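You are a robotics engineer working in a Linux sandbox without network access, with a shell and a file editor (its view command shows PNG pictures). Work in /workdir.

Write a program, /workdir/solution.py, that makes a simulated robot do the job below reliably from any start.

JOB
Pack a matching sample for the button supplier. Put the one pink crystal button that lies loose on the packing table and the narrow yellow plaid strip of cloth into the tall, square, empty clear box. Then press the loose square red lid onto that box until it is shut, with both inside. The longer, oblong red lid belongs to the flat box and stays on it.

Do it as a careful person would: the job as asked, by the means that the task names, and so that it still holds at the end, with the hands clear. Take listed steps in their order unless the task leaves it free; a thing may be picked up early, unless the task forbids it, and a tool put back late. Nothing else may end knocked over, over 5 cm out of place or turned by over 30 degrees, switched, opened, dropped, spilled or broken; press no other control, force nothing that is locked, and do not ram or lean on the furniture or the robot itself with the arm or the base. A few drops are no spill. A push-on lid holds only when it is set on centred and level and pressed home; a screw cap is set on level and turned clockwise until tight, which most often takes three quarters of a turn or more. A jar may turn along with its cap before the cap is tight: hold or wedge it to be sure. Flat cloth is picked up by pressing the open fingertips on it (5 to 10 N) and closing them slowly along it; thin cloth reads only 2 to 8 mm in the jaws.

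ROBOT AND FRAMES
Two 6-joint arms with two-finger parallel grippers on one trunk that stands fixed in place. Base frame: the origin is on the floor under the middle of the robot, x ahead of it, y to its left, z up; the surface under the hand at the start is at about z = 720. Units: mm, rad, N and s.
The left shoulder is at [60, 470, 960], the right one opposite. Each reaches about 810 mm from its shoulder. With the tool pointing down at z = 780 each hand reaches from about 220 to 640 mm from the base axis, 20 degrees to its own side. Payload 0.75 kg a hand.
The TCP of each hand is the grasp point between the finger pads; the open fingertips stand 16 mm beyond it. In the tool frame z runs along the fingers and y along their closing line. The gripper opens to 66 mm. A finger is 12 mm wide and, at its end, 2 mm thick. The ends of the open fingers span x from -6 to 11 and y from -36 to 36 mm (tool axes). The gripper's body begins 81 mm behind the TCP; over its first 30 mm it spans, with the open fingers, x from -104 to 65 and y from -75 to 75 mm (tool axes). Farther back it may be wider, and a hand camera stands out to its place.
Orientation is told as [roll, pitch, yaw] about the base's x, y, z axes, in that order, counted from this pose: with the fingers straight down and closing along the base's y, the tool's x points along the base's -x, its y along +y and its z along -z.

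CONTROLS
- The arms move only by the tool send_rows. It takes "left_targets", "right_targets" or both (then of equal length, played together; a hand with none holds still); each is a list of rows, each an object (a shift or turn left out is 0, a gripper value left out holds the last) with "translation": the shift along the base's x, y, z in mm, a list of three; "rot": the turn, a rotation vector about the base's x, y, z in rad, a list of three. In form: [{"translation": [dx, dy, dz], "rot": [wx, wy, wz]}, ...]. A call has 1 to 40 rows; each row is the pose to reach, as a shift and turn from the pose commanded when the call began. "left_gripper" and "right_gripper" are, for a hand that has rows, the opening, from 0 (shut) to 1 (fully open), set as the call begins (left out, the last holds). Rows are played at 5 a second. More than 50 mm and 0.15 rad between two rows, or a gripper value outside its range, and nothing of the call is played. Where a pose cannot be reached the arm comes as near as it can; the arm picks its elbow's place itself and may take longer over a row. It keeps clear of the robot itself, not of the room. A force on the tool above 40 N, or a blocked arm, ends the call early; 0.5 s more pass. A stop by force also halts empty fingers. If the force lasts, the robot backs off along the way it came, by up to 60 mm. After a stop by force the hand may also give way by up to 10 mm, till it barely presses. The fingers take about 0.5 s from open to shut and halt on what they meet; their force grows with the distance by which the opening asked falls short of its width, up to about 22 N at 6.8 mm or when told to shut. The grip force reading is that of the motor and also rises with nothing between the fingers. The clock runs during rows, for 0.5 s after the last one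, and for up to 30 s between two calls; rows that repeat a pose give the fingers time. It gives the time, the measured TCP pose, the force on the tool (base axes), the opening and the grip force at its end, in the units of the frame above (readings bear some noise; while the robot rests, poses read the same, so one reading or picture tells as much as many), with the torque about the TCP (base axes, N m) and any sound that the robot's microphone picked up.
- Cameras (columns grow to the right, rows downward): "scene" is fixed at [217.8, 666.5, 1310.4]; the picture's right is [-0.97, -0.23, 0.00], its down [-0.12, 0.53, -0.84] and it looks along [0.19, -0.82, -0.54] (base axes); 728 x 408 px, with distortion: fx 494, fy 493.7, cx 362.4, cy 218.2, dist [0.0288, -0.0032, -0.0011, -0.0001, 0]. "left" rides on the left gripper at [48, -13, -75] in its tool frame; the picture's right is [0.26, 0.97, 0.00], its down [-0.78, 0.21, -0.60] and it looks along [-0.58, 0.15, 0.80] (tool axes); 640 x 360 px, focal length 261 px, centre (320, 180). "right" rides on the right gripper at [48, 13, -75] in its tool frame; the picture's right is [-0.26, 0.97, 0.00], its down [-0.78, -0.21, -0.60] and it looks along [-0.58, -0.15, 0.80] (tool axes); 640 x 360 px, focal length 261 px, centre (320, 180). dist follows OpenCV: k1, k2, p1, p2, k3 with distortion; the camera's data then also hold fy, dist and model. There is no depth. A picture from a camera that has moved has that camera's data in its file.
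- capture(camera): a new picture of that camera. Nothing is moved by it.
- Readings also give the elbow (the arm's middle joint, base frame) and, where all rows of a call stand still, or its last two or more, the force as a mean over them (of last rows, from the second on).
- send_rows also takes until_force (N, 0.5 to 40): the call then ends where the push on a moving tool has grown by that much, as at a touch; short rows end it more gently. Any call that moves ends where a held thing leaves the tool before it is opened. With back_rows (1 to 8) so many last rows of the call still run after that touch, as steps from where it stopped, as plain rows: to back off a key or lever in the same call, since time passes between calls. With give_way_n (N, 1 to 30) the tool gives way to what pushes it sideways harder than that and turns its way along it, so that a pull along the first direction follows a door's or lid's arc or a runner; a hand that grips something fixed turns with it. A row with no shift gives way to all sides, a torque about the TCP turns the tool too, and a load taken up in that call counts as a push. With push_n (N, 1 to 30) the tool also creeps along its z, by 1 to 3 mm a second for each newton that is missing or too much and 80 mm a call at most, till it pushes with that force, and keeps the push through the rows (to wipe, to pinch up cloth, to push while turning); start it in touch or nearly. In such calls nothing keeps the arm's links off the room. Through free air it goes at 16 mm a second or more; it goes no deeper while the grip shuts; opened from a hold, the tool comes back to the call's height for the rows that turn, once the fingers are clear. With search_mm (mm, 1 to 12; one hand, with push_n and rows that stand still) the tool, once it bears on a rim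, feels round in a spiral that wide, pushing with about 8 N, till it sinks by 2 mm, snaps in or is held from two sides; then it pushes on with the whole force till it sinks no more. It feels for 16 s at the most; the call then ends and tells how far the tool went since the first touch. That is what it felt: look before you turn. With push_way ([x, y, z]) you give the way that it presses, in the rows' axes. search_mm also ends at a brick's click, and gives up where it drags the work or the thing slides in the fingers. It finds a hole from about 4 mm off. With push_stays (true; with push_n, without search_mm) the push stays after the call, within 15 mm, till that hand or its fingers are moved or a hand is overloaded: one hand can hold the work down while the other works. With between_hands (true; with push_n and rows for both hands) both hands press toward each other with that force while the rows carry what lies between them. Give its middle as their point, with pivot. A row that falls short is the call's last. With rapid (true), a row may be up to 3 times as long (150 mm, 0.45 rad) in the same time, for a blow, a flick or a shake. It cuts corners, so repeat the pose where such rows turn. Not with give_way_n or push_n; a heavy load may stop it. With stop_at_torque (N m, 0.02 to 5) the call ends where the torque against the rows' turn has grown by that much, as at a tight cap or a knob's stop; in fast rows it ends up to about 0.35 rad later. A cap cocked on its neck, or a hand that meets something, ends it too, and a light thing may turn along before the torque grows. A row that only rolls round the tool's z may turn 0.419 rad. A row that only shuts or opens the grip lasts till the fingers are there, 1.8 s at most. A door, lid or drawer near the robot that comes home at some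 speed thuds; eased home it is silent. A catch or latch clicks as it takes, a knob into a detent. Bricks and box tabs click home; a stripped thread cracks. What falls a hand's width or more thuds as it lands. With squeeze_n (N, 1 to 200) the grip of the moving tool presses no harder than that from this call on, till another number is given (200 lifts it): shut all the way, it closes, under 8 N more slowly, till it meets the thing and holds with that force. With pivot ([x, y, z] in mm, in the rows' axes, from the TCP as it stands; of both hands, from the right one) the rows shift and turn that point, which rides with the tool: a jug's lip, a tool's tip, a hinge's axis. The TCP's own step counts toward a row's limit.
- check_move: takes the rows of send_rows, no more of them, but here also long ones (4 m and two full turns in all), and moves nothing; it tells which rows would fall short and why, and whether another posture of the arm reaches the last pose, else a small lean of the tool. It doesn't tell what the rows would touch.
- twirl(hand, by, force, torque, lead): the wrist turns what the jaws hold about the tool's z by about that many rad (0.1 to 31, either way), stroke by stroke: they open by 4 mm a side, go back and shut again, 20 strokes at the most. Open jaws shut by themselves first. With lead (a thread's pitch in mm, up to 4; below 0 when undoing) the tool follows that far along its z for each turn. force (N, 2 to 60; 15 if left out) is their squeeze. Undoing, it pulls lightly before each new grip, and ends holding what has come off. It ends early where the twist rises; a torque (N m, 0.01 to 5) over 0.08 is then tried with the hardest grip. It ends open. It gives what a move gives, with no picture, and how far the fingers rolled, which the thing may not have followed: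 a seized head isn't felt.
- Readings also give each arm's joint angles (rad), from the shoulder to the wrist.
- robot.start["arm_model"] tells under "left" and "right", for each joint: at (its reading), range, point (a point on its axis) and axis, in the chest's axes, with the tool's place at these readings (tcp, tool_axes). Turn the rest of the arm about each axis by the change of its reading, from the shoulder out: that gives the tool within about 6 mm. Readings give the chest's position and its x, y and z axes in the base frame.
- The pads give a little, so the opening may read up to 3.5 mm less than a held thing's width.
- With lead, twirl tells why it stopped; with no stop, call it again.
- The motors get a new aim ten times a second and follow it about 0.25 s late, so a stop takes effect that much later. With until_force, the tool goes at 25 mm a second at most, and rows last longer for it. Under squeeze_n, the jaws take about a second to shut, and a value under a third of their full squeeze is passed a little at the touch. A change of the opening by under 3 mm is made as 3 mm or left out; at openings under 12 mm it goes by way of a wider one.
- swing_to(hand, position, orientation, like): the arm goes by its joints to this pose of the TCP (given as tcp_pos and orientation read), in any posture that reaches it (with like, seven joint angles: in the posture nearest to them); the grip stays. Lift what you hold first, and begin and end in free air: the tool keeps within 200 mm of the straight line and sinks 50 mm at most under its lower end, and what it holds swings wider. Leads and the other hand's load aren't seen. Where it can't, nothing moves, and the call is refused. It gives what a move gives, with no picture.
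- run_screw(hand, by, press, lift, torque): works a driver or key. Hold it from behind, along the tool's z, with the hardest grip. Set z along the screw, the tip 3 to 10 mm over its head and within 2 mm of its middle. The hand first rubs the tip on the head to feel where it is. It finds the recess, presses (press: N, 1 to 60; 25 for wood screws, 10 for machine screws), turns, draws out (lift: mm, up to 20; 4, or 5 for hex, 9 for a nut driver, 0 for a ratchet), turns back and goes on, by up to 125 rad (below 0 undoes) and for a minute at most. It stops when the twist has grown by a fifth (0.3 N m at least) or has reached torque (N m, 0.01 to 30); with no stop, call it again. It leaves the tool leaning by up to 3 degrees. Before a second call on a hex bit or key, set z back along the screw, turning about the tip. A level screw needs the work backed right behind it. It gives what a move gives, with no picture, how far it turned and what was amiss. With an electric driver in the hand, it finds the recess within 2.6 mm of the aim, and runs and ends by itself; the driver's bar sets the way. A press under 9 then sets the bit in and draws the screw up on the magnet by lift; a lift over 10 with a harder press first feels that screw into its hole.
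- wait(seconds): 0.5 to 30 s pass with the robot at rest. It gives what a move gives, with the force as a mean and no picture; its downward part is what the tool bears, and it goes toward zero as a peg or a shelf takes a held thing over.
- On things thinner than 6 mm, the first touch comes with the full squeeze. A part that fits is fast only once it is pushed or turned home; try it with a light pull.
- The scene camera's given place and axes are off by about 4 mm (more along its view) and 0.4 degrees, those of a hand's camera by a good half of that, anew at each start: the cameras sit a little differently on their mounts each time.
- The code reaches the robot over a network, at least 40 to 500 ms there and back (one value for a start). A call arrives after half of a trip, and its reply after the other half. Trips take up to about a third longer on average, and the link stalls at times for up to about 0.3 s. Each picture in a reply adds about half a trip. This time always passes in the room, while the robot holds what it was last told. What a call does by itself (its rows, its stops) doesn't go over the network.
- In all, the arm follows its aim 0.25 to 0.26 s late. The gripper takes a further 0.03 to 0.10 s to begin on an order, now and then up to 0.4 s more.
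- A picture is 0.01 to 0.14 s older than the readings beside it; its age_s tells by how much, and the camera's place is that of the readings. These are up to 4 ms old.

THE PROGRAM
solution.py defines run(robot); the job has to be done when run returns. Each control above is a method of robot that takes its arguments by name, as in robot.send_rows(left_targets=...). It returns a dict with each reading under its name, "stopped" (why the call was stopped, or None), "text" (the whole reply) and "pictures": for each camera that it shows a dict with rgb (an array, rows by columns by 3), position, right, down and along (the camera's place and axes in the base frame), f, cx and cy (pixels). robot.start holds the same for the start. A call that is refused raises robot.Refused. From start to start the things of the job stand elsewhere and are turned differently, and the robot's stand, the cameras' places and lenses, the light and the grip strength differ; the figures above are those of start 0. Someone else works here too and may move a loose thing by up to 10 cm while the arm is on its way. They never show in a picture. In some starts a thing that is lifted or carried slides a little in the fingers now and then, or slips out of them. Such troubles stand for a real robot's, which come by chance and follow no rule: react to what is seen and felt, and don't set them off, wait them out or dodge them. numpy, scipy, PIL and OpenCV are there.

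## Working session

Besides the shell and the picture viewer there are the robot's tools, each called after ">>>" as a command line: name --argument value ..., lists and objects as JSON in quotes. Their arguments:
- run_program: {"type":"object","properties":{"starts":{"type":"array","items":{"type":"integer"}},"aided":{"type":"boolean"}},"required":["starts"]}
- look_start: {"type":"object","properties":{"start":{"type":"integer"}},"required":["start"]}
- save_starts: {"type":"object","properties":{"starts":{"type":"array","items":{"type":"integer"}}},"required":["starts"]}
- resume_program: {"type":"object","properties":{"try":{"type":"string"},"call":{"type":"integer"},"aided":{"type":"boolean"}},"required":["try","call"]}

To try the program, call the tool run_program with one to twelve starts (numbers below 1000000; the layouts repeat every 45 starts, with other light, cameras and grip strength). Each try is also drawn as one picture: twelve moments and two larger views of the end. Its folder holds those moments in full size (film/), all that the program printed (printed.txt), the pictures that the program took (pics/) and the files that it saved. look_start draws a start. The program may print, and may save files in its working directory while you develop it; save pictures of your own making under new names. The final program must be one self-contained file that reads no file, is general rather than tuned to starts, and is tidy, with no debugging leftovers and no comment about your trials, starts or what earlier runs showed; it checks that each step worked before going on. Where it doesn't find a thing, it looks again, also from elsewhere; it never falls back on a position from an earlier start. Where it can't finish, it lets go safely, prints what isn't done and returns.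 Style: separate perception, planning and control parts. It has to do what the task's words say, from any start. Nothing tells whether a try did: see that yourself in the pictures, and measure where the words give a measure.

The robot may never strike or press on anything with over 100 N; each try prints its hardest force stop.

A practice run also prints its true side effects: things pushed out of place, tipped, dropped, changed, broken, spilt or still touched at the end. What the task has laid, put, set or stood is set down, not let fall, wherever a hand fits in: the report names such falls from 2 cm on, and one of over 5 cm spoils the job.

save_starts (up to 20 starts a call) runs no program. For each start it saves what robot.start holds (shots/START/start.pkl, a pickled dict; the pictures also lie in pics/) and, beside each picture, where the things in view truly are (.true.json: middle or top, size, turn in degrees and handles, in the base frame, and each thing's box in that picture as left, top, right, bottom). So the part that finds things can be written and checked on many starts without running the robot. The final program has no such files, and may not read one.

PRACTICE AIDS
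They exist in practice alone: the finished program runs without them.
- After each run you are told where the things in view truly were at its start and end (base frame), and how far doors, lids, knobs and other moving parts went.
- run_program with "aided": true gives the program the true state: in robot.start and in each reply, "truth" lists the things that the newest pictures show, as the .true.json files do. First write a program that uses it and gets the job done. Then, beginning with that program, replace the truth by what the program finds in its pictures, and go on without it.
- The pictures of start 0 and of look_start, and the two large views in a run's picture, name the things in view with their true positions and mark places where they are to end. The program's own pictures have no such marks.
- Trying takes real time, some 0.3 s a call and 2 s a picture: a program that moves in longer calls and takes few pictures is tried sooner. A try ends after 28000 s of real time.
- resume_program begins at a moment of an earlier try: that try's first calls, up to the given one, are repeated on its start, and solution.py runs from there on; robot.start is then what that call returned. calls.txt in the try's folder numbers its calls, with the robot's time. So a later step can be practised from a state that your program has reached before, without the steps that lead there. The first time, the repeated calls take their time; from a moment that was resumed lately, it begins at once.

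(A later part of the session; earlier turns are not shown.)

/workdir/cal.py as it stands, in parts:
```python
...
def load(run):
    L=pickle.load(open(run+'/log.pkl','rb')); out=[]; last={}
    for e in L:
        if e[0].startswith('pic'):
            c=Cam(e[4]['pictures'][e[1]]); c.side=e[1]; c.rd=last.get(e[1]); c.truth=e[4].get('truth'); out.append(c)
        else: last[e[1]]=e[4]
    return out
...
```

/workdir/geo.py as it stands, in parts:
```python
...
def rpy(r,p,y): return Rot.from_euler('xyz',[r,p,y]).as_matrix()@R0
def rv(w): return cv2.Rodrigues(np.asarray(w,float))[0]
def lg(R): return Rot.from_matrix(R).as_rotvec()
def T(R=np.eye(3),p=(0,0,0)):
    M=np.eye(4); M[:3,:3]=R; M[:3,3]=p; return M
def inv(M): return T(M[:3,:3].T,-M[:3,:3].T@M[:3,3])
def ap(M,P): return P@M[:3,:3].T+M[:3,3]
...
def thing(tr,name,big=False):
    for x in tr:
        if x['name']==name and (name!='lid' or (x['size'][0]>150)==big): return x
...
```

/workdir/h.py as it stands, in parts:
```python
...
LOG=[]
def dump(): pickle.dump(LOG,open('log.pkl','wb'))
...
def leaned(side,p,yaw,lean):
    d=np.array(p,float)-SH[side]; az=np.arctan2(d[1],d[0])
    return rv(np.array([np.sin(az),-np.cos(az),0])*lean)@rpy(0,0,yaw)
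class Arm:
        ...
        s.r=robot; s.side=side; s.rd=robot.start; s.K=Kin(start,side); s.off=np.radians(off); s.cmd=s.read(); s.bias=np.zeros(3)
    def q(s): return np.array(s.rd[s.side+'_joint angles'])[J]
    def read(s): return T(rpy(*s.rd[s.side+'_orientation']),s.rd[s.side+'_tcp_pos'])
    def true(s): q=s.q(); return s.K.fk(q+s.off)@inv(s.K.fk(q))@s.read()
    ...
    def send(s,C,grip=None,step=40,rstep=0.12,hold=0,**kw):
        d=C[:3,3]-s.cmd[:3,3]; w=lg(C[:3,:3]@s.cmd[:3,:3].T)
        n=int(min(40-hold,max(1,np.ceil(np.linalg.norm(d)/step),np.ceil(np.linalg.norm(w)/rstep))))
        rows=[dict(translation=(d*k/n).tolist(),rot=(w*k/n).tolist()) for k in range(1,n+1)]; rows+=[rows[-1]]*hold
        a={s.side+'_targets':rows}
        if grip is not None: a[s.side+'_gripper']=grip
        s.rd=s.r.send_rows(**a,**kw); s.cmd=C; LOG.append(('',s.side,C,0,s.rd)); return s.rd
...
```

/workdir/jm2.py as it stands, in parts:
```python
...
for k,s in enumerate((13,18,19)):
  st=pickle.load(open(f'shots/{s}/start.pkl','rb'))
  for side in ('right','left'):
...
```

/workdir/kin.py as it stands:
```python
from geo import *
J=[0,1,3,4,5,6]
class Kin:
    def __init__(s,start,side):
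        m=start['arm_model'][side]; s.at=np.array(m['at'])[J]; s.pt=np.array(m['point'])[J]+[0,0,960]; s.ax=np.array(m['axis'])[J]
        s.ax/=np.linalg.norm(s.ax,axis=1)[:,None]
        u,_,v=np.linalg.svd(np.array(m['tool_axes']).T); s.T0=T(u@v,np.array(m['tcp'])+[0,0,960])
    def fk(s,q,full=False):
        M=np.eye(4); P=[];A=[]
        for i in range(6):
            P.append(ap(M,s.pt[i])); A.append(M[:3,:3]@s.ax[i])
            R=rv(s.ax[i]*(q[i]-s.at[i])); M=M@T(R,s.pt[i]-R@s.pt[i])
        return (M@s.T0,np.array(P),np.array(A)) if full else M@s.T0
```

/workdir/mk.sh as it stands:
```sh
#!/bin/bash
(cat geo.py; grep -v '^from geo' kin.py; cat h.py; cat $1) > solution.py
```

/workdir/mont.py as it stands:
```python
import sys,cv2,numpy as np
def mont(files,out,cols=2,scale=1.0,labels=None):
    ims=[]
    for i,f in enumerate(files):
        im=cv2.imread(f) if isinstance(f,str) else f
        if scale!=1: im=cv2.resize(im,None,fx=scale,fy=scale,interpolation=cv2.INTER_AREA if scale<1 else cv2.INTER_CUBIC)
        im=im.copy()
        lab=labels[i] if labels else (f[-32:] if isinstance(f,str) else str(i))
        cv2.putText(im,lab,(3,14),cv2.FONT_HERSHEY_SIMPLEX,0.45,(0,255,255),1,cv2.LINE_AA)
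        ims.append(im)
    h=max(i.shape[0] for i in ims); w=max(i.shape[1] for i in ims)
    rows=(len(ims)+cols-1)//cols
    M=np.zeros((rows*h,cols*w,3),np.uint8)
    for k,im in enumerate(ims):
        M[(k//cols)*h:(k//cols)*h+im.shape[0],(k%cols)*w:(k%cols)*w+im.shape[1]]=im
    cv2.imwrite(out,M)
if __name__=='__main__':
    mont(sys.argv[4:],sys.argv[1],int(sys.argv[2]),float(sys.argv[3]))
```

```bash
cd /workdir; cat > fr.py <<'E'
from kin import *
import matplotlib; matplotlib.use('Agg'); import matplotlib.pyplot as plt
def ik(K,G,q):
    for _ in range(30):
        F,P,A=K.fk(q,True); e=np.r_[G[:3,3]-F[:3,3],200*lg(G[:3,:3]@F[:3,:3].T)]
        Jm=np.vstack([np.cross(A,F[:3,3]-P).T,200*A.T]); q=q+np.linalg.solve(Jm.T@Jm+1*np.eye(6),Jm.T@e)
    return q
fig,ax=plt.subplots(2,6,figsize=(18,7))
for s,col in ((13,'r'),(18,'g'),(19,'b')):
    st=pickle.load(open(f'shots/{s}/start.pkl','rb')); L=pickle.load(open(f'runs/007_start{s}/log.pkl','rb'))
    for side,mk in (('left','o'),('right','x')):
        K=Kin(st,side); prev=None; X=[];Y=[];G_=[]
        for tag,k,p,R,rd in L:
            if k!=side or tag.startswith('pic'): continue
            q=np.array(rd[side+'_joint angles'])[J]; qr=ik(K,T(rpy(*rd[side+'_orientation']),rd[side+'_tcp_pos']),q); qc=ik(K,T(R,p),q)
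            F,P,A=K.fk(q,True); hand=F[:3,3]-110*F[:3,2]-15*F[:3,0]; g=np.array([0,0,-1.])
            ms=[(0.8,(P[1]+P[2])/2,1),(0.8,(P[2]+P[4])/2,2),(1.0,hand,5)]
            tau=np.array([sum(m*9.8*np.dot(np.cross(c-P[i],g),A[i])/1000 for m,c,l in ms if l>=i) for i in range(6)])
            if prev is not None: X.append(qc-prev); Y.append(qc-qr); G_.append(tau)
            prev=qr
        X=np.degrees(X);Y=np.degrees(Y);G_=np.array(G_)
        for i in range(6):
            ax[0,i].plot(np.clip(X[:,i],-8,8),Y[:,i],col+mk,ms=4); ax[1,i].plot(G_[:,i],Y[:,i],col+mk,ms=4)
for a in ax.flat: a.grid()
plt.tight_layout(); plt.savefig('v/a.png',dpi=80)
E
python3 fr.py
```

```text
Traceback (most recent call last):
  File "/workdir/fr.py", line 2, in <module>
    import matplotlib; matplotlib.use('Agg'); import matplotlib.pyplot as plt
    ^^^^^^^^^^^^^^^^^
ModuleNotFoundError: No module named 'matplotlib'
```

```bash
cd /workdir; python3 - <<'E'
s=open('fr.py').read()
s=s.replace("import matplotlib; matplotlib.use('Agg'); import matplotlib.pyplot as plt\n","np.set_printoptions(suppress=True,precision=2,linewidth=200)\n").replace("fig,ax=plt.subplots(2,6,figsize=(18,7))\n","")
s=s[:s.index("        for i in range(6):\n            ax")]+'''        print(s,side)
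        for i in range(6):
            m=abs(X[:,i])>2.5; up=m&(X[:,i]>0); dn=m&(X[:,i]<0)
            A=np.c_[np.sign(X[m,i]),np.ones(m.sum()),np.sign(X[m,i])*(abs(G_[m,i])-abs(G_[m,i]).mean()),G_[m,i]-G_[m,i].mean()] if i in(1,2,4) else np.c_[np.sign(X[m,i]),np.ones(m.sum())]
            c=np.linalg.lstsq(A,Y[m,i],rcond=None)[0]
            print('   j',i,'up %.2f+-%.2f dn %.2f+-%.2f'%(Y[up,i].mean(),Y[up,i].std(),Y[dn,i].mean(),Y[dn,i].std()),c,'res %.2f'%(Y[m,i]-A@c).std(),'tau',G_[:,i].mean().round(2))
'''
open('fr.py','w').write(s)
E
python3 fr.py
```

```text
13 left
   j 0 up 0.05+-0.21 dn 0.12+-0.20 [-0.04  0.09] res 0.20 tau 0.0
   j 1 up 1.08+-0.39 dn -1.24+-0.42 [ 1.25 -0.27  0.18 -0.08] res 0.33 tau 8.09
   j 2 up -0.01+-0.55 dn -2.05+-0.78 [ 1.06 -1.04 -0.38  0.96] res 0.68 tau 4.2
   j 3 up nan+-nan dn nan+-nan [0. 0.] res nan tau 0.05
   j 4 up 0.84+-0.78 dn -0.26+-0.50 [ 0.55  0.28 -1.4  -0.34] res 0.69 tau 0.14
   j 5 up 0.14+-0.27 dn 0.16+-0.31 [-0.01  0.15] res 0.29 tau 0.01
13 right
   j 0 up 0.28+-0.27 dn 0.17+-0.21 [0.06 0.22] res 0.25 tau 0.0
   j 1 up 0.80+-0.23 dn -1.20+-0.39 [ 1.13 -0.26  0.06 -0.14] res 0.26 tau 7.26
   j 2 up 0.32+-0.53 dn -0.75+-0.44 [ 0.76 -0.26 -0.58  2.92] res 0.40 tau 4.11
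   j 3 up nan+-nan dn nan+-nan [0. 0.] res nan tau 0.05
   j 4 up -0.03+-0.42 dn -0.43+-0.45 [ 0.14 -0.23  0.01 -1.84] res 0.42 tau 0.14
   j 5 up 0.13+-0.27 dn 0.48+-0.25 [-0.17  0.31] res 0.26 tau 0.0
18 left
   j 0 up 0.19+-0.25 dn 0.24+-0.21 [-0.02  0.22] res 0.23 tau 0.0
   j 1 up 1.28+-0.70 dn -1.40+-0.50 [ 1.46 -0.05 -0.01 -0.18] res 0.55 tau 8.96
   j 2 up -0.35+-1.19 dn -1.64+-1.02 [ 0.83 -0.92 -3.03 -9.85] res 0.88 tau 4.31
   j 3 up nan+-nan dn nan+-nan [0. 0.] res nan tau 0.06
   j 4 up -0.14+-0.73 dn 0.43+-0.71 [-0.22  0.25  1.51  0.94] res 0.72 tau 0.21
   j 5 up 0.27+-0.36 dn 0.26+-0.24 [0.   0.27] res 0.31 tau 0.01
18 right
   j 0 up 0.37+-0.36 dn 0.56+-0.32 [-0.1   0.46] res 0.34 tau 0.0
   j 1 up 0.82+-0.26 dn -1.07+-0.33 [ 0.97 -0.23  0.13 -0.04] res 0.26 tau 6.3
   j 2 up 0.26+-0.48 dn -1.05+-0.52 [ 0.68 -0.37  0.65  0.68] res 0.46 tau 4.04
   j 3 up nan+-nan dn nan+-nan [0. 0.] res nan tau 0.04
   j 4 up 0.09+-0.56 dn -0.30+-0.45 [ 0.16 -0.1   0.38 -1.02] res 0.49 tau 0.14
   j 5 up 0.31+-0.45 dn 0.76+-0.44 [-0.23  0.53] res 0.45 tau 0.0
19 left
   j 0 up 0.19+-0.22 dn 0.22+-0.19 [-0.01  0.21] res 0.21 tau 0.0
   j 1 up 0.83+-0.37 dn -1.14+-0.47 [ 1.08 -0.4   0.22 -0.08] res 0.33 tau 8.01
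   j 2 up -0.06+-0.52 dn -1.47+-0.60 [ 0.7  -0.73  0.81 -0.24] res 0.56 tau 4.19
   j 3 up nan+-nan dn nan+-nan [0. 0.] res nan tau 0.05
   j 4 up 0.49+-0.52 dn -0.28+-0.58 [ 0.4   0.1  -0.04  2.14] res 0.54 tau 0.14
   j 5 up 0.38+-0.38 dn 0.27+-0.36 [0.06 0.33] res 0.37 tau 0.01
19 right
   j 0 up 0.20+-0.29 dn 0.21+-0.31 [-0.01  0.2 ] res 0.30 tau 0.0
   j 1 up 0.88+-0.43 dn -1.25+-0.43 [ 1.22 -0.21  0.03 -0.18] res 0.38 tau 7.18
   j 2 up 0.44+-0.66 dn -0.88+-0.68 [ 0.83 -0.3  -1.14  2.57] res 0.63 tau 4.1
   j 3 up nan+-nan dn nan+-nan [0. 0.] res nan tau 0.05
   j 4 up 0.10+-0.60 dn -0.39+-0.60 [ 0.14 -0.14  0.38 -2.86] res 0.58 tau 0.14
   j 5 up 0.23+-0.30 dn 0.54+-0.29 [-0.15  0.38] res 0.30 tau 0.0/workdir/fr.py:26: RuntimeWarning: Mean of empty slice.
  print('   j',i,'up %.2f+-%.2f dn %.2f+-%.2f'%(Y[up,i].mean(),Y[up,i].std(),Y[dn,i].mean(),Y[dn,i].std()),c,'res %.2f'%(Y[m,i]-A@c).std(),'tau',G_[:,i].mean().round(2))
numpy/_core/_methods.py:144: RuntimeWarning: invalid value encountered in scalar divide
  ret = ret.dtype.type(ret / rcount)
numpy/_core/_methods.py:222: RuntimeWarning: Degrees of freedom <= 0 for slice
  ret = _var(a, axis=axis, dtype=dtype, out=out, ddof=ddof,
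numpy/_core/_methods.py:180: RuntimeWarning: invalid value encountered in divide
  arrmean = um.true_divide(arrmean, div, out=arrmean,
numpy/_core/_methods.py:214: RuntimeWarning: invalid value encountered in scalar divide
  ret = ret.dtype.type(ret / rcount)
```

```bash
cd /workdir; cat > e4.py <<'E'
def run(robot):
    np.set_printoptions(suppress=True,precision=2,linewidth=200)
    rng=np.random.default_rng(0)
    try:
      for side,s in (('left',1),('right',-1)):
        A=Arm(robot,side,np.zeros(6),robot.start); A.cmd[:3,:3]=rpy(0,0,0)
        for p,yaw,lean in (([300,250*s,900],0,0),([420,100*s,900],.5,0),([520,60*s,920],-.5,.4),([250,150*s,830],0,0)):
            A.send(T(leaned(side,p,yaw,lean),p),hold=2); q0=A.q()
            for k in range(12):
                amp=np.radians([2,3,3,2,2,3])*(1 if k<8 else .6)
                if k%2==0: d=rng.choice([-1,1],6)*amp
                else: d=-d
                A.send(A.K.fk(q0+d),step=[30,8][k//2%2],hold=[0,1,3][k//2%3]); LOG[-1]=('t',)+LOG[-1][1:3]+((q0+d,k),LOG[-1][4])
                if k%4==1: LOG.append(('w',side,A.cmd,0,robot.wait(seconds=1.0)))
        A.send(T(rpy(0,0,0),[280,400*s,1000]))
    finally: dump()
E
./mk.sh e4.py
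```

```text
(no output)
```

>>> run_program --starts '[13,18]' --aided true

```text
start 13: the program ran to its end; ended at 237 s after 130 calls; force stops 0; side effects: none; picture: runs/009_start13/film.png
truly, at the start (base frame, mm): crystal button middle [287.0, 88.0, 723.0], turned -108.0 degrees; tall lidded box middle [440.0, 90.0, 766.0], turned 15.0 degrees; plaid strip middle [426.0, 247.0, 721.0], its own corners [[383.0, 273.0, 721.0], [416.0, 204.0, 724.0], [451.0, 218.0, 721.0], [445.0, 254.0, 721.0]], 100% lying open; lid middle [397.0, -130.0, 791.0], turned -90.0 degrees; lid middle [440.0, -120.0, 779.0], turned 0.0 degrees; flat button box middle [440.0, -120.0, 750.0], turned 0.0 degrees; square tub middle [590.0, -280.0, 754.0], turned -90.0 degrees
truly, at the end (base frame, mm): crystal button middle [287.0, 88.0, 723.0], turned -108.0 degrees; tall lidded box middle [364.0, 68.0, 766.0], turned 15.0 degrees; plaid strip middle [426.0, 247.0, 721.0], its own corners [[383.0, 273.0, 721.0], [416.0, 204.0, 724.0], [451.0, 218.0, 721.0], [445.0, 254.0, 721.0]], 100% lying open; lilac crystal button middle [475.0, 434.0, 728.0], turned 84.0 degrees; lilac crystal button middle [474.0, 449.0, 728.0], turned 55.0 degrees; lilac crystal button middle [484.0, 424.0, 729.0], turned 42.0 degrees; lilac crystal button middle [489.0, 437.0, 729.0], turned -66.0 degrees; crystal button middle [473.0, 484.0, 727.0], turned -24.0 degrees; lilac crystal button middle [488.0, 450.0, 730.0], turned 84.0 degrees; lilac crystal button middle [498.0, 426.0, 732.0], turned -13.0 degrees; crystal button middle [474.0, 499.0, 727.0], turned -37.0 degrees; narrow zip bag of seven lilac buttons middle [504.0, 438.0, 735.0], its own corners [[457.0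, 461.0, 730.0], [460.0, 409.0, 729.0], [553.0, 414.0, 738.0], [549.0, 467.0, 739.0]], 100% lying open; lilac crystal button middle [501.0, 445.0, 732.0], turned -43.0 degrees; lid middle [397.0, -130.0, 791.0], turned -90.0 degrees; crystal button middle [491.0, 484.0, 727.0], turned 5.0 degrees; lilac crystal button middle [501.0, 480.0, 733.0], turned -53.0 degrees

start 18: the program ran to its end; ended at 254 s after 130 calls; force stops 0; side effects: none; picture: runs/009_start18/film.png
truly, at the start (base frame, mm): crystal button middle [294.0, 8.0, 723.0], turned -136.0 degrees; tall lidded box middle [429.0, -23.0, 766.0], turned 42.0 degrees; plaid strip middle [426.0, 197.0, 721.0], its own corners [[383.0, 223.0, 721.0], [416.0, 154.0, 724.0], [451.0, 168.0, 721.0], [445.0, 204.0, 721.0]], 100% lying open; lid middle [397.0, -180.0, 791.0], turned -90.0 degrees; lid middle [440.0, -170.0, 779.0], turned 0.0 degrees; flat button box middle [440.0, -170.0, 750.0], turned 0.0 degrees
truly, at the end (base frame, mm): crystal button middle [294.0, 8.0, 723.0], turned -136.0 degrees; tall lidded box middle [429.0, -23.0, 766.0], turned 42.0 degrees; plaid strip middle [426.0, 197.0, 721.0], its own corners [[383.0, 223.0, 721.0], [416.0, 154.0, 724.0], [451.0, 168.0, 721.0], [445.0, 204.0, 721.0]], 100% lying open; lid middle [397.0, -180.0, 791.0], turned -90.0 degrees; lilac crystal button middle [474.0, 399.0, 728.0], turned 55.0 degrees; lilac crystal button middle [475.0, 384.0, 728.0], turned 84.0 degrees; crystal button middle [473.0, 434.0, 727.0], turned -24.0 degrees; crystal button middle [474.0, 449.0, 727.0], turned -37.0 degrees; lilac crystal button middle [484.0, 374.0, 729.0], turned 42.0 degrees; lilac crystal button middle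 [488.0, 400.0, 730.0], turned 84.0 degrees; lilac crystal button middle [489.0, 387.0, 729.0], turned -66.0 degrees; lilac crystal button middle [472.0, 484.0, 728.0], turned -72.0 degrees; lilac crystal button middle [498.0, 376.0, 732.0], turned -13.0 degrees; crystal button middle [491.0, 434.0, 727.0], turned 5.0 degrees; narrow zip bag of seven lilac buttons middle [504.0, 388.0, 735.0], its own corners [[457.0, 411.0, 730.0], [460.0, 359.0, 729.0], [553.0, 364.0, 738.0], [549.0, 417.0, 739.0]], 100% lying open; crystal button middle [488.0, 451.0, 727.0], turned -80.0 degrees
```

```bash
cd /workdir; cat > fr2.py <<'E'
from kin import *
np.set_printoptions(suppress=True,precision=2,linewidth=200)
for s in (13,18):
    L=pickle.load(open(f'runs/009_start{s}/log.pkl','rb'))
    for side in ('left','right')[:2 if s==13 else 1]:
        print(s,side); prev=None; rows=[]
        for tag,k,C,x,rd in L:
            if k!=side: continue
            q=np.array(rd[side+'_joint angles'])[J]
            if tag=='t': rows.append((x[1],np.sign(x[0]-prev),np.degrees(x[0]-q),np.degrees(x[0]-prev))); last=x[0]
            if tag=='w' and s==13 and side=='left' and len(rows)<13: print('   wait',rows[-1][0],np.degrees(q-prev))
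            prev=q
        if s==13 and side=='left':
            for r in rows[:12]: print('  ',r[0],r[1].astype(int),r[2])
        for b in range(4):
            R=rows[12*b:12*b+12]; S=np.array([r[1] for r in R]); E=np.array([r[2] for r in R]); M=abs(np.array([r[3] for r in R]))>2
            up=[E[(S[:,i]>0)&M[:,i],i] for i in range(6)]; dn=[E[(S[:,i]<0)&M[:,i],i] for i in range(6)]
            print('  half',np.array([(u.mean()-d.mean())/2 for u,d in zip(up,dn)]),'mid',np.array([(u.mean()+d.mean())/2 for u,d in zip(up,dn)]),'sd',np.array([(u.std()+d.std())/2 for u,d in zip(up,dn)]))
E
python3 fr2.py 2>/dev/null
```

```text
13 left
   wait 1 [-0.11  0.   -0.11  0.    0.06  0.  ]
   wait 5 [ 0.   -0.06 -0.11 -0.29  0.    0.  ]
   wait 9 [ 0.17  0.    0.   -0.11 -0.06  0.29]
   0 [ 1  1  1 -1 -1 -1] [ 0.22  1.45 -0.09 -0.45 -0.91  0.21]
   1 [-1 -1 -1  1  1  1] [-0.11 -0.31 -1.11 -0.01 -0.23  0.54]
   2 [ 1 -1 -1 -1 -1  1] [ 0.01 -0.25 -0.88 -0.12 -0.29  0.54]
   3 [ 1  1  1 -1 -1 -1] [ 0.22  1.28 -0.09 -0.34 -1.14  0.21]
   4 [ 1  1 -1  1  1  1] [-0.01  1.17 -0.21  0.17 -0.41  0.14]
   5 [-1 -1 -1 -1 -1 -1] [-0.11 -0.71 -0.59 -0.51 -0.8   0.21]
   6 [ 1  1 -1  1  1  1] [ 0.11  1.4  -0.42  0.17 -0.41  0.21]
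   7 [-1 -1  1 -1 -1  1] [ 0.01 -0.25  0.19 -0.51 -1.2   0.71]
   8 [ 1  1 -1  1  1 -1] [ 0.29  1.28 -0.61  0.06 -0.52  0.14]
   9 [ 1 -1 -1  1 -1 -1] [ 0.51 -0.65 -0.31 -0.35 -1.09  0.61]
   10 [ 1 -1 -1 -1 -1  1] [ 0.11 -0.54 -0.2  -0.   -1.03  0.31]
   11 [-1  1  1 -1  1 -1] [ 0.23  1.4  -0.21 -0.46 -0.29  0.32]
  half [0.13 0.92 0.31 0.22 0.32 0.06] mid [ 0.14  0.44 -0.36 -0.23 -0.71  0.37] sd [0.14 0.14 0.24 0.14 0.13 0.19]
  half [0.11 1.32 0.18 0.21 0.33 0.21] mid [-0.11 -0.41 -0.65  0.19 -0.19  0.01] sd [0.09 0.12 0.28 0.08 0.24 0.12]
  half [0.13 1.32 0.57 0.2  0.34 0.36] mid [ 0.06 -0.67 -0.98 -0.36 -0.18  0.44] sd [0.08 0.12 0.29 0.1  0.21 0.18]
  half [0.11 0.97 0.3  0.14 0.25 0.19] mid [-0.12  0.11 -0.56  0.07 -0.4   0.  ] sd [0.11 0.13 0.19 0.14 0.17 0.18]
13 right
  half [0.28 1.11 0.27 0.17 0.23 0.21] mid [ 0.02  0.32  0.04 -0.06 -0.91  0.09] sd [0.13 0.19 0.17 0.12 0.16 0.21]
  half [0.17 1.35 0.32 0.15 0.18 0.16] mid [ 0.07 -0.84  0.16 -0.26 -0.59  0.07] sd [0.08 0.21 0.33 0.1  0.09 0.23]
  half [0.21 1.42 0.27 0.1  0.06 0.15] mid [-0.07 -0.83 -0.11  0.24 -0.5  -0.26] sd [0.04 0.19 0.39 0.13 0.28 0.15]
  half [0.16 1.15 0.58 0.25 0.08 0.14] mid [-0.08  0.26 -0.37  0.08 -0.79 -0.09] sd [0.12 0.16 0.23 0.2  0.21 0.31]
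18 left
  half [0.12 0.99 0.27 0.22 0.26 0.23] mid [ 0.11  0.49  0.08 -0.23 -1.3   0.33] sd [0.18 0.19 0.23 0.03 0.26 0.26]
  half [0.19 1.34 0.16 0.12 0.24 0.25] mid [-0.   -0.49 -0.1   0.12 -0.57  0.02] sd [0.1  0.2  0.35 0.06 0.3  0.14]
  half [0.2  1.43 0.57 0.14 0.33 0.19] mid [ 0.11 -0.7  -0.21 -0.44 -0.84  0.45] sd [0.11 0.34 0.52 0.1  0.14 0.15]
  half [0.13 1.06 0.41 0.17 0.27 0.12] mid [ 0.01  0.7  -0.63 -0.04 -0.94  0.14] sd [0.21 0.2  0.26 0.11 0.32 0.38]
```

```bash
cd /workdir; cat > h.py <<'E'
import time
np.set_printoptions(suppress=True,precision=2,linewidth=200)
SH={'left':np.array([60,470,960.]),'right':np.array([60,-470,960.])}
LOG=[]; TIP=np.array([5,0,16.])
def dump(): pickle.dump(LOG,open('log.pkl','wb'))
def snap(robot,cam,tag=''):
    c=robot.capture(camera=cam); LOG.append(('pic:'+tag,cam,0,0,c)); return c
def leaned(side,p,yaw,lean):
    d=np.array(p,float)-SH[side]; az=np.arctan2(d[1],d[0])
    return rv(np.array([np.sin(az),-np.cos(az),0])*lean)@rpy(0,0,yaw)
DEL=np.radians([.15,1.2,.35,.15,.25,.2])
class Arm:
    def __init__(s,robot,side,off,start):
        s.r=robot; s.side=side; s.rd=robot.start; s.K=Kin(start,side); s.off=np.radians(off); s.qc=s.q(); s.mid=np.zeros(6); s.s=np.zeros(6)
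    def q(s):
        q=np.array(s.rd[s.side+'_joint angles'])[J]; return q
    def true(s): return s.K.fk(s.q()+s.off)
    def tipT(s): return s.true()@T(p=TIP)
    def ik(s,G,q):
        for _ in range(60):
            F,P,A=s.K.fk(q,True); e=np.r_[G[:3,3]-F[:3,3],200*lg(G[:3,:3]@F[:3,:3].T)]
            Jm=np.vstack([np.cross(A,F[:3,3]-P).T,200*A.T]); d=np.linalg.solve(Jm.T@Jm+25*np.eye(6),Jm.T@e); q=q+d*min(1,0.3/max(abs(d).max(),1e-9))
            if abs(d).max()<1e-5: break
        return q
    def play(s,Q,grip=None,hold=1,**kw):
        C=s.K.fk(s.qc); rows=[]; prev=C
        for q in Q:
            F=s.K.fk(q); d=F[:3,3]-prev[:3,3]; w=lg(F[:3,:3]@prev[:3,:3].T); n=int(max(1,np.ceil(np.linalg.norm(d)/49),np.ceil(np.linalg.norm(w)/.148)))
            for k in range(1,n+1): rows.append(dict(translation=(prev[:3,3]+d*k/n-C[:3,3]).tolist(),rot=lg(rv(w*k/n)@prev[:3,:3]@C[:3,:3].T).tolist()))
            prev=F
        rows+=[rows[-1]]*hold; a={s.side+'_targets':rows}
        if grip is not None: a[s.side+'_gripper']=grip
        s.rd=s.r.send_rows(**a,**kw); s.qc=Q[-1]; LOG.append(('',s.side,s.qc,0,s.rd))
        if s.rd['stopped']: s.qc=s.q()+s.mid; s.s[:]=0
    def move(s,G,step=30,rstep=0.12,free=True,gain=1,frm=None,**kw):
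        G=G@T(p=-TIP); q0=s.q(); F=s.true() if frm is None else frm@T(p=-TIP); d=G[:3,3]-F[:3,3]; w=lg(G[:3,:3]@F[:3,:3].T)
        n=int(max(1,np.ceil(np.linalg.norm(d)/step),np.ceil(np.linalg.norm(w)/rstep))); Q=[]; q=s.ik(F,q0+s.off)-s.off; ref=q.copy()
        for k in range(1,n+1):
            q=s.ik(T(rv(w*k/n)@F[:3,:3],F[:3,3]+d*k/n),q+s.off)-s.off
            mv=abs(q-ref)>np.radians(0.06); s.s=np.where(mv,np.sign(q-ref),s.s); ref=np.where(mv,q,ref)
            Q.append(q+s.mid+s.s*DEL)
        s.play(Q,**kw)
        if free: s.mid=s.qc-s.q()-s.s*DEL
    def tip(s,p,R,tag='',fix=0,tol=.7,**kw):
        G=T(R,p); s.move(G,**kw)
        for _ in range(fix):
            if np.linalg.norm(s.tipT()[:3,3]-p)<tol: break
            s.move(G)
        s.show(tag,G)
    def grip(s,g,tag='grip',hold=3,**kw): s.play([s.qc],grip=g,hold=hold,**kw); s.show(tag)
    def relax(s): s.s[:]=0; s.play([s.q()+s.mid]); s.show('relax')
    def show(s,tag,G=None):
        rd=s.rd; k=s.side; M=s.tipT()
        if tag: print(f"{tag} {k[0]} t={rd['time_s']} tip={M[:3,3].round(1)}",'' if G is None else f"e={(M[:3,3]-G[:3,3]).round(1)} r={np.degrees(lg(M[:3,:3]@G[:3,:3].T)).round(1)}",f"F={rd[k+'_force']} op={rd[k+'_opening']} ff={rd[k+'_finger_force']}",rd['stopped'] or '', *[l for l in rd['text'].split('\n') if not l.startswith(('left_','right_','time_s','chest','left joints','right joints'))])
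def tell(robot,*names,cam='scene'):
    c=snap(robot,cam)
    for n in names:
        x=thing(c['truth'],n); print('   ',n,x and [x.get(k) for k in ('centre','yaw','tilt','foot_top_z','top_z') if k in x])
    return c
OFF13=dict(right=[-1.49,-0.37,0.09,4.22,0.74,1.84],left=[-0.31,-0.43,0.71,1.44,-1.38,1.58])
E
cat > e5.py <<'E'
def run(robot):
    L=Arm(robot,'left',OFF13['left'],robot.start); R=Arm(robot,'right',OFF13['right'],robot.start)
    lid=T(rv(np.radians([1.2,-6.5,0.1])),[397,-130,791])
    try:
        L.tip([280,400,1000],rpy(0,0,0))
        Q=lid[:3,:3]@rpy(0,0,0); y=55
        at=lambda z: ap(lid,np.array([0,y,z]))
        R.tip(at(60),Q,'over',grip=0.6,fix=1)
        R.tip(at(20),Q,'over',fix=2,step=15)
        R.tip(at(12),Q,'over',fix=2,step=5)
        snap(robot,'right')
        for z in (8,5,2): R.tip(at(z),Q,'down',step=3,free=False)
        R.relax(); tell(robot,'lid',cam='right')
        R.grip(0,hold=6); tell(robot,'lid',cam='right')
        R.tip(at(15),Q,'lift',step=4); tell(robot,'lid',cam='right')
        R.tip(at(70),Q,'lift',step=10); tell(robot,'lid',cam='right')
        R.tip(at(70)+[-50,0,0],rpy(0,0,0),'level',step=15); tell(robot,'lid',cam='right')
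        robot.wait(seconds=10); tell(robot,'lid',cam='scene')
    finally: dump()
E
./mk.sh e5.py
```

```text
(no output)
```

>>> run_program --starts '[13]' --aided true

```text
start 13: the program ran to its end; ended at 37 s after 25 calls; force stops 0; side effects: lidded tub/cap is still touched; picture: runs/010_start13/film.png
truly, at the start (base frame, mm): crystal button middle [287.0, 88.0, 723.0], turned -108.0 degrees; tall lidded box middle [440.0, 90.0, 766.0], turned 15.0 degrees; plaid strip middle [426.0, 247.0, 721.0], its own corners [[383.0, 273.0, 721.0], [416.0, 204.0, 724.0], [451.0, 218.0, 721.0], [445.0, 254.0, 721.0]], 100% lying open; lid middle [397.0, -130.0, 791.0], turned -90.0 degrees; lid middle [440.0, -120.0, 779.0], turned 0.0 degrees; flat button box middle [440.0, -120.0, 750.0], turned 0.0 degrees; square tub middle [590.0, -280.0, 754.0], turned -90.0 degrees
truly, at the end (base frame, mm): crystal button middle [287.0, 88.0, 723.0], turned -108.0 degrees; tall lidded box middle [440.0, 90.0, 766.0], turned 15.0 degrees; plaid strip middle [426.0, 247.0, 721.0], its own corners [[383.0, 273.0, 721.0], [416.0, 204.0, 724.0], [451.0, 218.0, 721.0], [445.0, 254.0, 721.0]], 100% lying open; lid middle [335.0, -135.0, 860.0], turned -91.0 degrees; lid middle [441.0, -121.0, 779.0], turned 1.0 degrees; flat button box middle [441.0, -121.0, 750.0], turned 1.0 degrees; square tub middle [590.0, -280.0, 754.0], turned -90.0 degrees; lilac crystal button middle [475.0, 434.0, 728.0], turned 84.0 degrees; lilac crystal button middle [474.0, 449.0, 728.0], turned 55.0 degrees; lilac crystal button middle [484.0, 424.0, 729.0], turned 42.0 degrees; crystal button middle [473.0, 484.0, 727.0], turned -24.0 degrees; lilac crystal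 button middle [489.0, 437.0, 729.0], turned -66.0 degrees; lilac crystal button middle [488.0, 450.0, 730.0], turned 84.0 degrees; lilac crystal button middle [498.0, 426.0, 732.0], turned -13.0 degrees; crystal button middle [474.0, 499.0, 727.0], turned -37.0 degrees; narrow zip bag of seven lilac buttons middle [504.0, 438.0, 735.0], its own corners [[457.0, 461.0, 730.0], [460.0, 409.0, 729.0], [553.0, 414.0, 738.0], [549.0, 467.0, 739.0]], 100% lying open
over r t=5.9 tip=[389.7 -76.8 850.9] e=[-0.3 -0.5 -0.9] r=[-0.1  0.1 -0.4] F=[-8.4, -12.8, 1.2] op=40.0 ff=0.1 
over r t=9.4 tip=[394.9 -75.  811.9] e=[ 0.4  0.4 -0.1] r=[ 0.3  0.1 -0.1] F=[0.1, 1.1, -7.8] op=40.0 ff=0.0 
over r t=12.8 tip=[394.5 -74.7 804. ] e=[-1.   0.5 -0. ] r=[-0.   0.6  0.2] F=[-11.5, -12.5, 1.6] op=40.0 ff=0.1 
down r t=14.3 tip=[397.2 -75.  798.9] e=[ 1.2  0.2 -1.2] r=[ 0.1 -0.4  0.1] F=[3.3, 4.9, 4.5] op=40.0 ff=0.1 
down r t=15.3 tip=[396.8 -75.5 797.4] e=[ 0.5 -0.4  0.2] r=[-0.1 -0.2 -0.1] F=[-12.2, -15.9, 2.2] op=40.0 ff=0.1 
down r t=16.6 tip=[398.5 -73.8 797.2] e=[1.9 1.3 3.1] r=[ 0.5 -0.3 -0.2] F=[-7.2, -7.6, 6.1] op=40.1 ff=0.4 
relax r t=17.6 tip=[399.3 -72.7 797.4]  F=[1.9, 3.7, 1.1] op=40.1 ff=0.2 
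    lid [[398.0, -128.0, 791.0], -90.0, 7, [774.0, 808.0]]
grip r t=20.0 tip=[400.2 -72.1 797.5]  F=[6.8, 8.3, 0.2] op=11.0 ff=25.0 
    lid [[399.0, -130.0, 791.0], -90.0, 7, [774.0, 808.0]]
lift r t=21.7 tip=[394.7 -74.5 805.1] e=[-0.5  0.8 -1.9] r=[ 0.  0. -0.] F=[4.2, 4.4, -8.1] op=11.0 ff=25.4 
    lid [[393.0, -132.0, 800.0], -90.0, 6, [784.0, 815.0]]
lift r t=23.9 tip=[390.2 -76.  863.8] e=[1.3 0.5 2.1] r=[-0.1  0.1  0.1] F=[1.6, 0.5, -9.2] op=11.0 ff=24.7 
    lid [[389.0, -134.0, 858.0], -90.0, 6, [843.0, 873.0]]
level r t=25.7 tip=[339.5 -76.8 862.7] e=[ 0.5 -0.3  1. ] r=[ 0.3 -0.5 -0.3] F=[9.8, 12.6, -4.8] op=11.0 ff=24.3 
    lid [[337.0, -135.0, 858.0], -90.0, 1, [848.0, 867.0]]
    lid [[335.0, -135.0, 860.0], -91.0, 0, [850.0, 869.0]]
```

```bash
cd /workdir
cat > e6.py <<'E'
def run(robot):
    L=Arm(robot,'left',OFF13['left'],robot.start); R=Arm(robot,'right',OFF13['right'],robot.start)
    lid=T(rv(np.radians([1.2,-6.5,0.1])),[397,-130,791])
    B='tall lidded box'
    try:
        R.tip([280,-400,1000],rpy(0,0,0))
        box=T(rv([0,0,np.radians(15)]),[440,90,720]); g=lambda z:T(rpy(0,0,0),[0,55,z])
        go=lambda A,G,tag,**k:A.tip(G[:3,3],G[:3,:3],tag,**k)
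        go(L,box@g(130),'over',grip=.5,fix=1); go(L,box@g(74),'in',step=10,fix=2); tell(robot,B,cam='left')
        L.grip(0,hold=5); tell(robot,B,cam='left')
        go(L,box@g(94),'lift',step=5); tell(robot,B)
        box=T(rv([0,0,np.radians(35)]),[380,30,720])
        go(L,box@g(94),'carry',step=15,fix=1); tell(robot,B)
        go(L,box@g(73),'down',step=4,free=False); tell(robot,B)
        L.relax(); L.grip(.5); go(L,box@g(140),'out',step=10); L.tip([280,400,1000],rpy(0,0,0),grip=1); tell(robot,B)
        Q=lid[:3,:3]@rpy(0,0,0); y=-55
        at=lambda z: ap(lid,np.array([5,y,z]))
        R.tip(at(60),Q,'over',grip=0.7,fix=1)
        R.tip(at(14),Q,'over',fix=2,step=10)
        for z in (8,4,2): R.tip(at(z),Q,'down',step=3,free=False)
        R.relax(); tell(robot,'lid',cam='right')
        R.grip(0,hold=6); tell(robot,'lid',cam='right')
        R.tip(at(15),Q,'lift',step=4)
        R.tip(at(70),Q,'lift',step=10); tell(robot,'lid',cam='right')
        go(R,box@T(rpy(0,0,0),[5,-55,130]),'overbox',fix=2,step=20); tell(robot,'lid',B); snap(robot,'right')
    finally: dump()
E
./mk.sh e6.py
```

```text
(no output)
```

>>> run_program --starts '[13]' --aided true

```text
start 13: the program ran to its end; ended at 54 s after 41 calls; force stops 0; side effects: lidded tub was pushed out of place; lidded tub/cap is still touched; picture: runs/011_start13/film.png
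truly, at the start (base frame, mm): crystal button middle [287.0, 88.0, 723.0], turned -108.0 degrees; tall lidded box middle [440.0, 90.0, 766.0], turned 15.0 degrees; plaid strip middle [426.0, 247.0, 721.0], its own corners [[383.0, 273.0, 721.0], [416.0, 204.0, 724.0], [451.0, 218.0, 721.0], [445.0, 254.0, 721.0]], 100% lying open; lid middle [397.0, -130.0, 791.0], turned -90.0 degrees; lid middle [440.0, -120.0, 779.0], turned 0.0 degrees; flat button box middle [440.0, -120.0, 750.0], turned 0.0 degrees; square tub middle [590.0, -280.0, 754.0], turned -90.0 degrees
truly, at the end (base frame, mm): crystal button middle [287.0, 88.0, 723.0], turned -108.0 degrees; tall lidded box middle [380.0, 30.0, 766.0], turned 35.0 degrees; plaid strip middle [426.0, 247.0, 721.0], its own corners [[383.0, 273.0, 721.0], [416.0, 204.0, 724.0], [451.0, 218.0, 721.0], [445.0, 254.0, 721.0]], 100% lying open; lid middle [379.0, 29.0, 843.0], turned -56.0 degrees; lid middle [441.0, -120.0, 779.0], turned 0.0 degrees; lilac crystal button middle [564.0, 212.0, 723.0], turned 26.0 degrees; lilac crystal button middle [578.0, 218.0, 723.0], turned 86.0 degrees; lilac crystal button middle [552.0, 237.0, 723.0], turned -6.0 degrees; lilac crystal button middle [566.0, 230.0, 723.0], turned 5.0 degrees; lilac crystal button middle [595.0, 225.0, 723.0], turned -28.0 degrees; lilac crystal button middle [567.0, 247.0, 723.0], turned -76.0 degrees; small zip bag middle [584.0, 237.0, 724.0], its own corners [[532.0, 246.0, 725.0], [556.0, 192.0, 725.0], [637.0, 228.0, 722.0], [612.0, 282.0, 721.0]], 100% lying open; lilac crystal button middle [586.0, 237.0, 723.0], turned -86.0 degrees; lilac crystal button middle [581.0, 251.0, 723.0], turned -36.0 degrees; square tub middle [590.0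, -280.0, 754.0], turned -90.0 degrees; lilac crystal button middle [475.0, 434.0, 728.0], turned 84.0 degrees
.5, -11.7, -5.7] op=33.0 ff=0.0 
    tall lidded box [[440.0, 90.0, 766.0], 15.0, 0, [720.0, 813.0]]
grip l t=12.8 tip=[427.1 142.1 797.9]  F=[11.2, -11.8, -2.9] op=6.0 ff=25.5 
    tall lidded box [[440.0, 92.0, 767.0], 15.0, 1, [720.0, 815.0]]
lift l t=14.6 tip=[426.7 143.3 814.3] e=[0.9 0.2 0.3] r=[ 0.   0.1 -0.1] F=[-0.6, -1.0, -8.3] op=5.3 ff=24.5 
    tall lidded box [[437.0, 100.0, 775.0], 15.0, 11, [718.0, 833.0]]
carry l t=18.1 tip=[349.1  74.5 814.8] e=[ 0.7 -0.5  0.8] r=[-0.   0.1  0.1] F=[-10.2, 13.0, 2.7] op=5.2 ff=24.8 
    tall lidded box [[374.0, 39.0, 775.0], 35.0, 12, [718.0, 833.0]]
down l t=20.4 tip=[350.   73.4 794.5] e=[ 1.6 -1.7  1.5] r=[-0.3 -0.1 -0.1] F=[0.8, -1.6, 9.1] op=6.0 ff=25.0 
    tall lidded box [[380.0, 30.0, 766.0], 35.0, 0, [720.0, 813.0]]
relax l t=21.6 tip=[350.6  72.7 795.2]  F=[-5.3, 8.8, -0.1] op=5.9 ff=25.0 
grip l t=23.2 tip=[349.5  72.5 795.2]  F=[-4.8, 7.8, -0.3] op=32.9 ff=0.0 
out l t=25.5 tip=[348.5  72.8 858.7] e=[ 0.1 -2.2 -1.3] r=[-0.1 -0.  -0.3] F=[-0.8, 0.8, -8.3] op=32.9 ff=0.0 
    tall lidded box [[380.0, 30.0, 766.0], 35.0, 0, [720.0, 813.0]]
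over r t=33.0 tip=[ 394.8 -183.8  851.3] e=[-0.5  2.4  1.3] r=[ 0.2 -0.1  0.2] F=[-0.2, 0.0, -9.8] op=46.0 ff=0.1 
over r t=36.9 tip=[ 402.2 -184.8  805.1] e=[1.7 0.4 0.8] r=[ 0.4 -0.5 -0.1] F=[13.9, 11.1, -6.3] op=46.0 ff=0.1 
down r t=38.4 tip=[ 400.  -185.5  798.1] e=[-1.2 -0.4 -0.3] r=[-0.2  0.1  0.1] F=[-7.2, -7.2, 4.3] op=46.0 ff=0.1 
down r t=39.6 tip=[ 401.7 -185.1  796. ] e=[ 0.  -0.1  1.6] r=[ 0.  -0.1  0.3] F=[-5.7, -3.7, 6.7] op=46.0 ff=0.1 
down r t=40.9 tip=[ 401.9 -184.9  795.2] e=[-0.   0.1  2.8] r=[ 0.1 -0.2  0.3] F=[-5.1, -2.9, 6.2] op=45.9 ff=0.0 
relax r t=41.9 tip=[ 401.9 -185.8  795.2]  F=[8.8, 5.8, -2.5] op=46.0 ff=0.0 
    lid [[398.0, -130.0, 793.0], -90.0, 10, [769.0, 817.0]]
grip r t=44.3 tip=[ 401.1 -185.6  795.1]  F=[6.8, 5.7, -1.4] op=11.0 ff=25.5 
    lid [[397.0, -130.0, 793.0], -90.0, 10, [770.0, 815.0]]
lift r t=46.0 tip=[ 399.1 -186.   805.3] e=[-1.3 -0.7 -0. ] r=[-0.1  0.2  0.2] F=[3.2, 1.9, -9.5] op=11.0 ff=24.6 
lift r t=48.0 tip=[ 392.5 -187.6  859.5] e=[-1.7 -1.1 -0.5] r=[ 0.   0.3 -0. ] F=[0.6, -0.8, -9.2] op=11.0 ff=25.5 
    lid [[389.0, -132.0, 858.0], -90.0, 10, [835.0, 880.0]]
overbox r t=53.2 tip=[416.1 -12.4 846.2] e=[ 0.4 -0.3 -3.8] r=[-0.2 -0.3  0.1] F=[23.4, 32.5, -0.6] op=11.0 ff=24.7 
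    lid [[379.0, 29.0, 843.0], -56.0, 4, [828.0, 857.0]]
    tall lidded box [[380.0, 30.0, 766.0], 35.0, 0, [720.0, 813.0]]
```

```bash
cd /workdir; python3 mont.py v/a.png 2 1.1 $(ls runs/011_start13/pics/*.png | tail -5 | sed -n '1p;2p;4p;5p')
```

```text
(no output)
```

View /workdir/v/a.png

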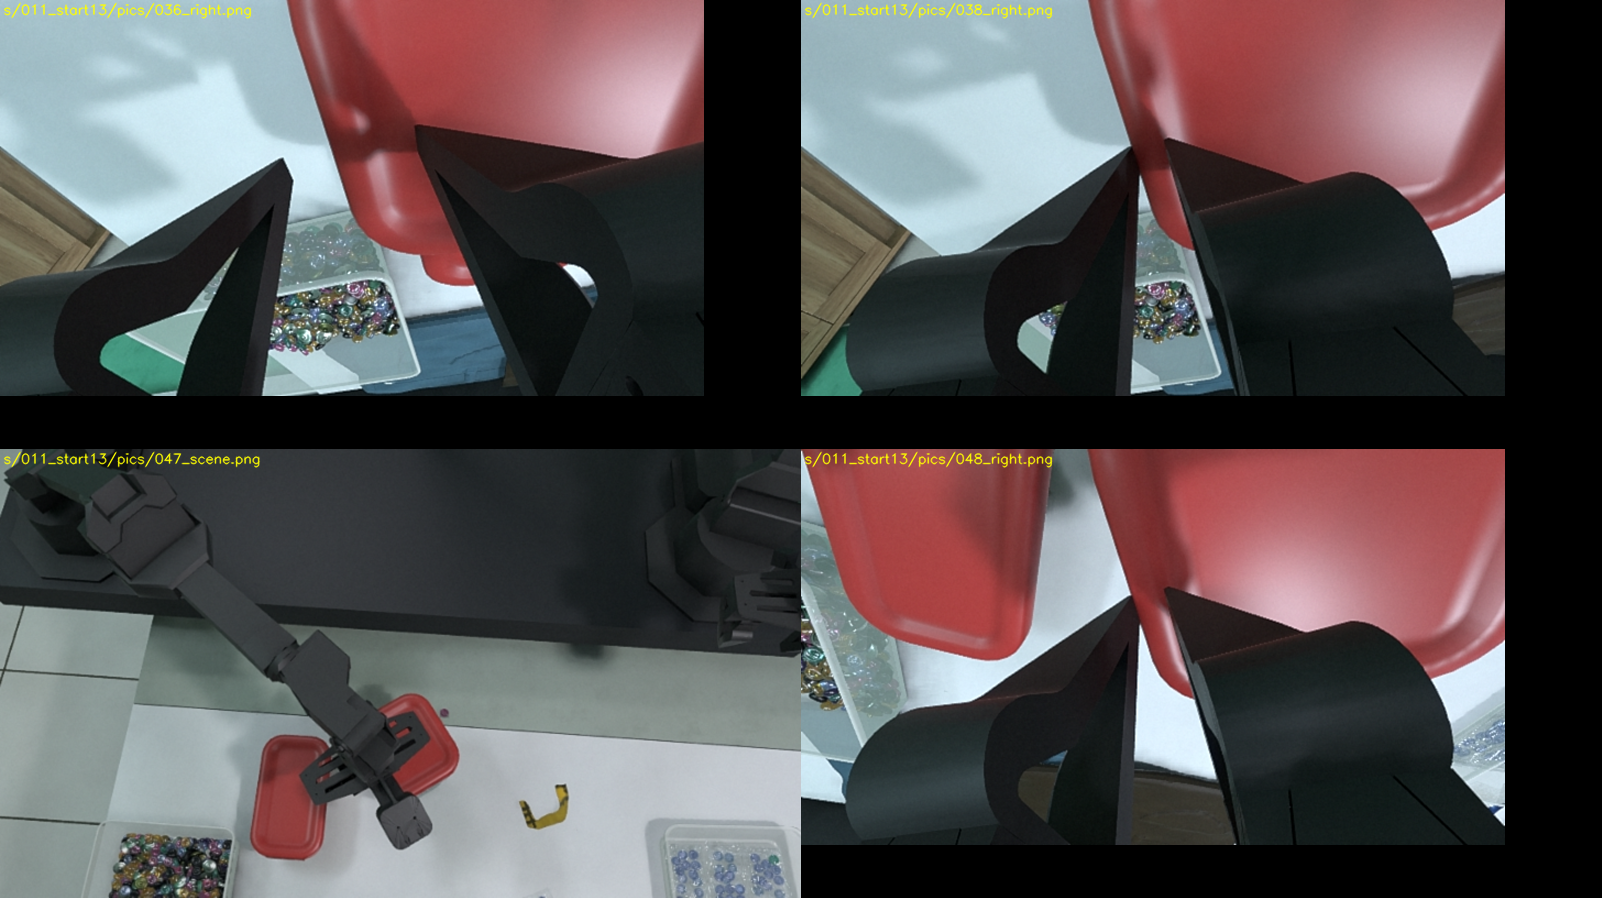

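```bash
cd /workdir; cat > e7.py <<'E'
def run(robot):
    st=pickle.load(open('/workdir/shots/13/start.pkl','rb'))
    L=Arm(robot,'left',OFF13['left'],st); R=Arm(robot,'right',OFF13['right'],st)
    B='tall lidded box'; go=lambda A,G,tag,**k:A.tip(G[:3,3],G[:3,:3],tag,**k)
    box=T(rv([0,0,np.radians(35)]),[380,30,720])
    try:
        G=R.tipT(); lidT=T(rv([0,0,np.radians(34)])@rv([np.radians(4),0,0]),[379,29,843]); H=inv(lidT)@G; print(H[:3,3])
        go(R,box@T(p=[0,0,115])@H,'level',fix=3); tell(robot,'lid',B)
        for z in (105,100,96,92,88,84,80):
            go(R,box@T(p=[0,0,z])@H,'z%d'%z,step=3,free=z>100,fix=2*(z>100)); tell(robot,'lid')
        R.relax(); R.grip(.45); tell(robot,'lid',B)
        go(R,box@T(p=[0,0,130])@H,'up',step=8); tell(robot,'lid',B)
        R.tip([280,-400,1000],rpy(0,0,0))
        Q=leaned('left',[380,30,0],-.9,.15)
        L.tip([380,30,870],Q,grip=0,fix=1); L.tip([380,30,830],Q,'over',fix=2,step=10); 
        for z in (815,808,802,796,790,784,778):
            L.tip([380,30,z],Q,'z%d'%z,step=3,free=False); tell(robot,'lid')
        L.tip([380,30,870],Q,'up',step=10); tell(robot,'lid',B)
        L.tip([280,400,1000],rpy(0,0,0))
    finally: dump()
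E
./mk.sh e7.py
```

```text
(no output)
```

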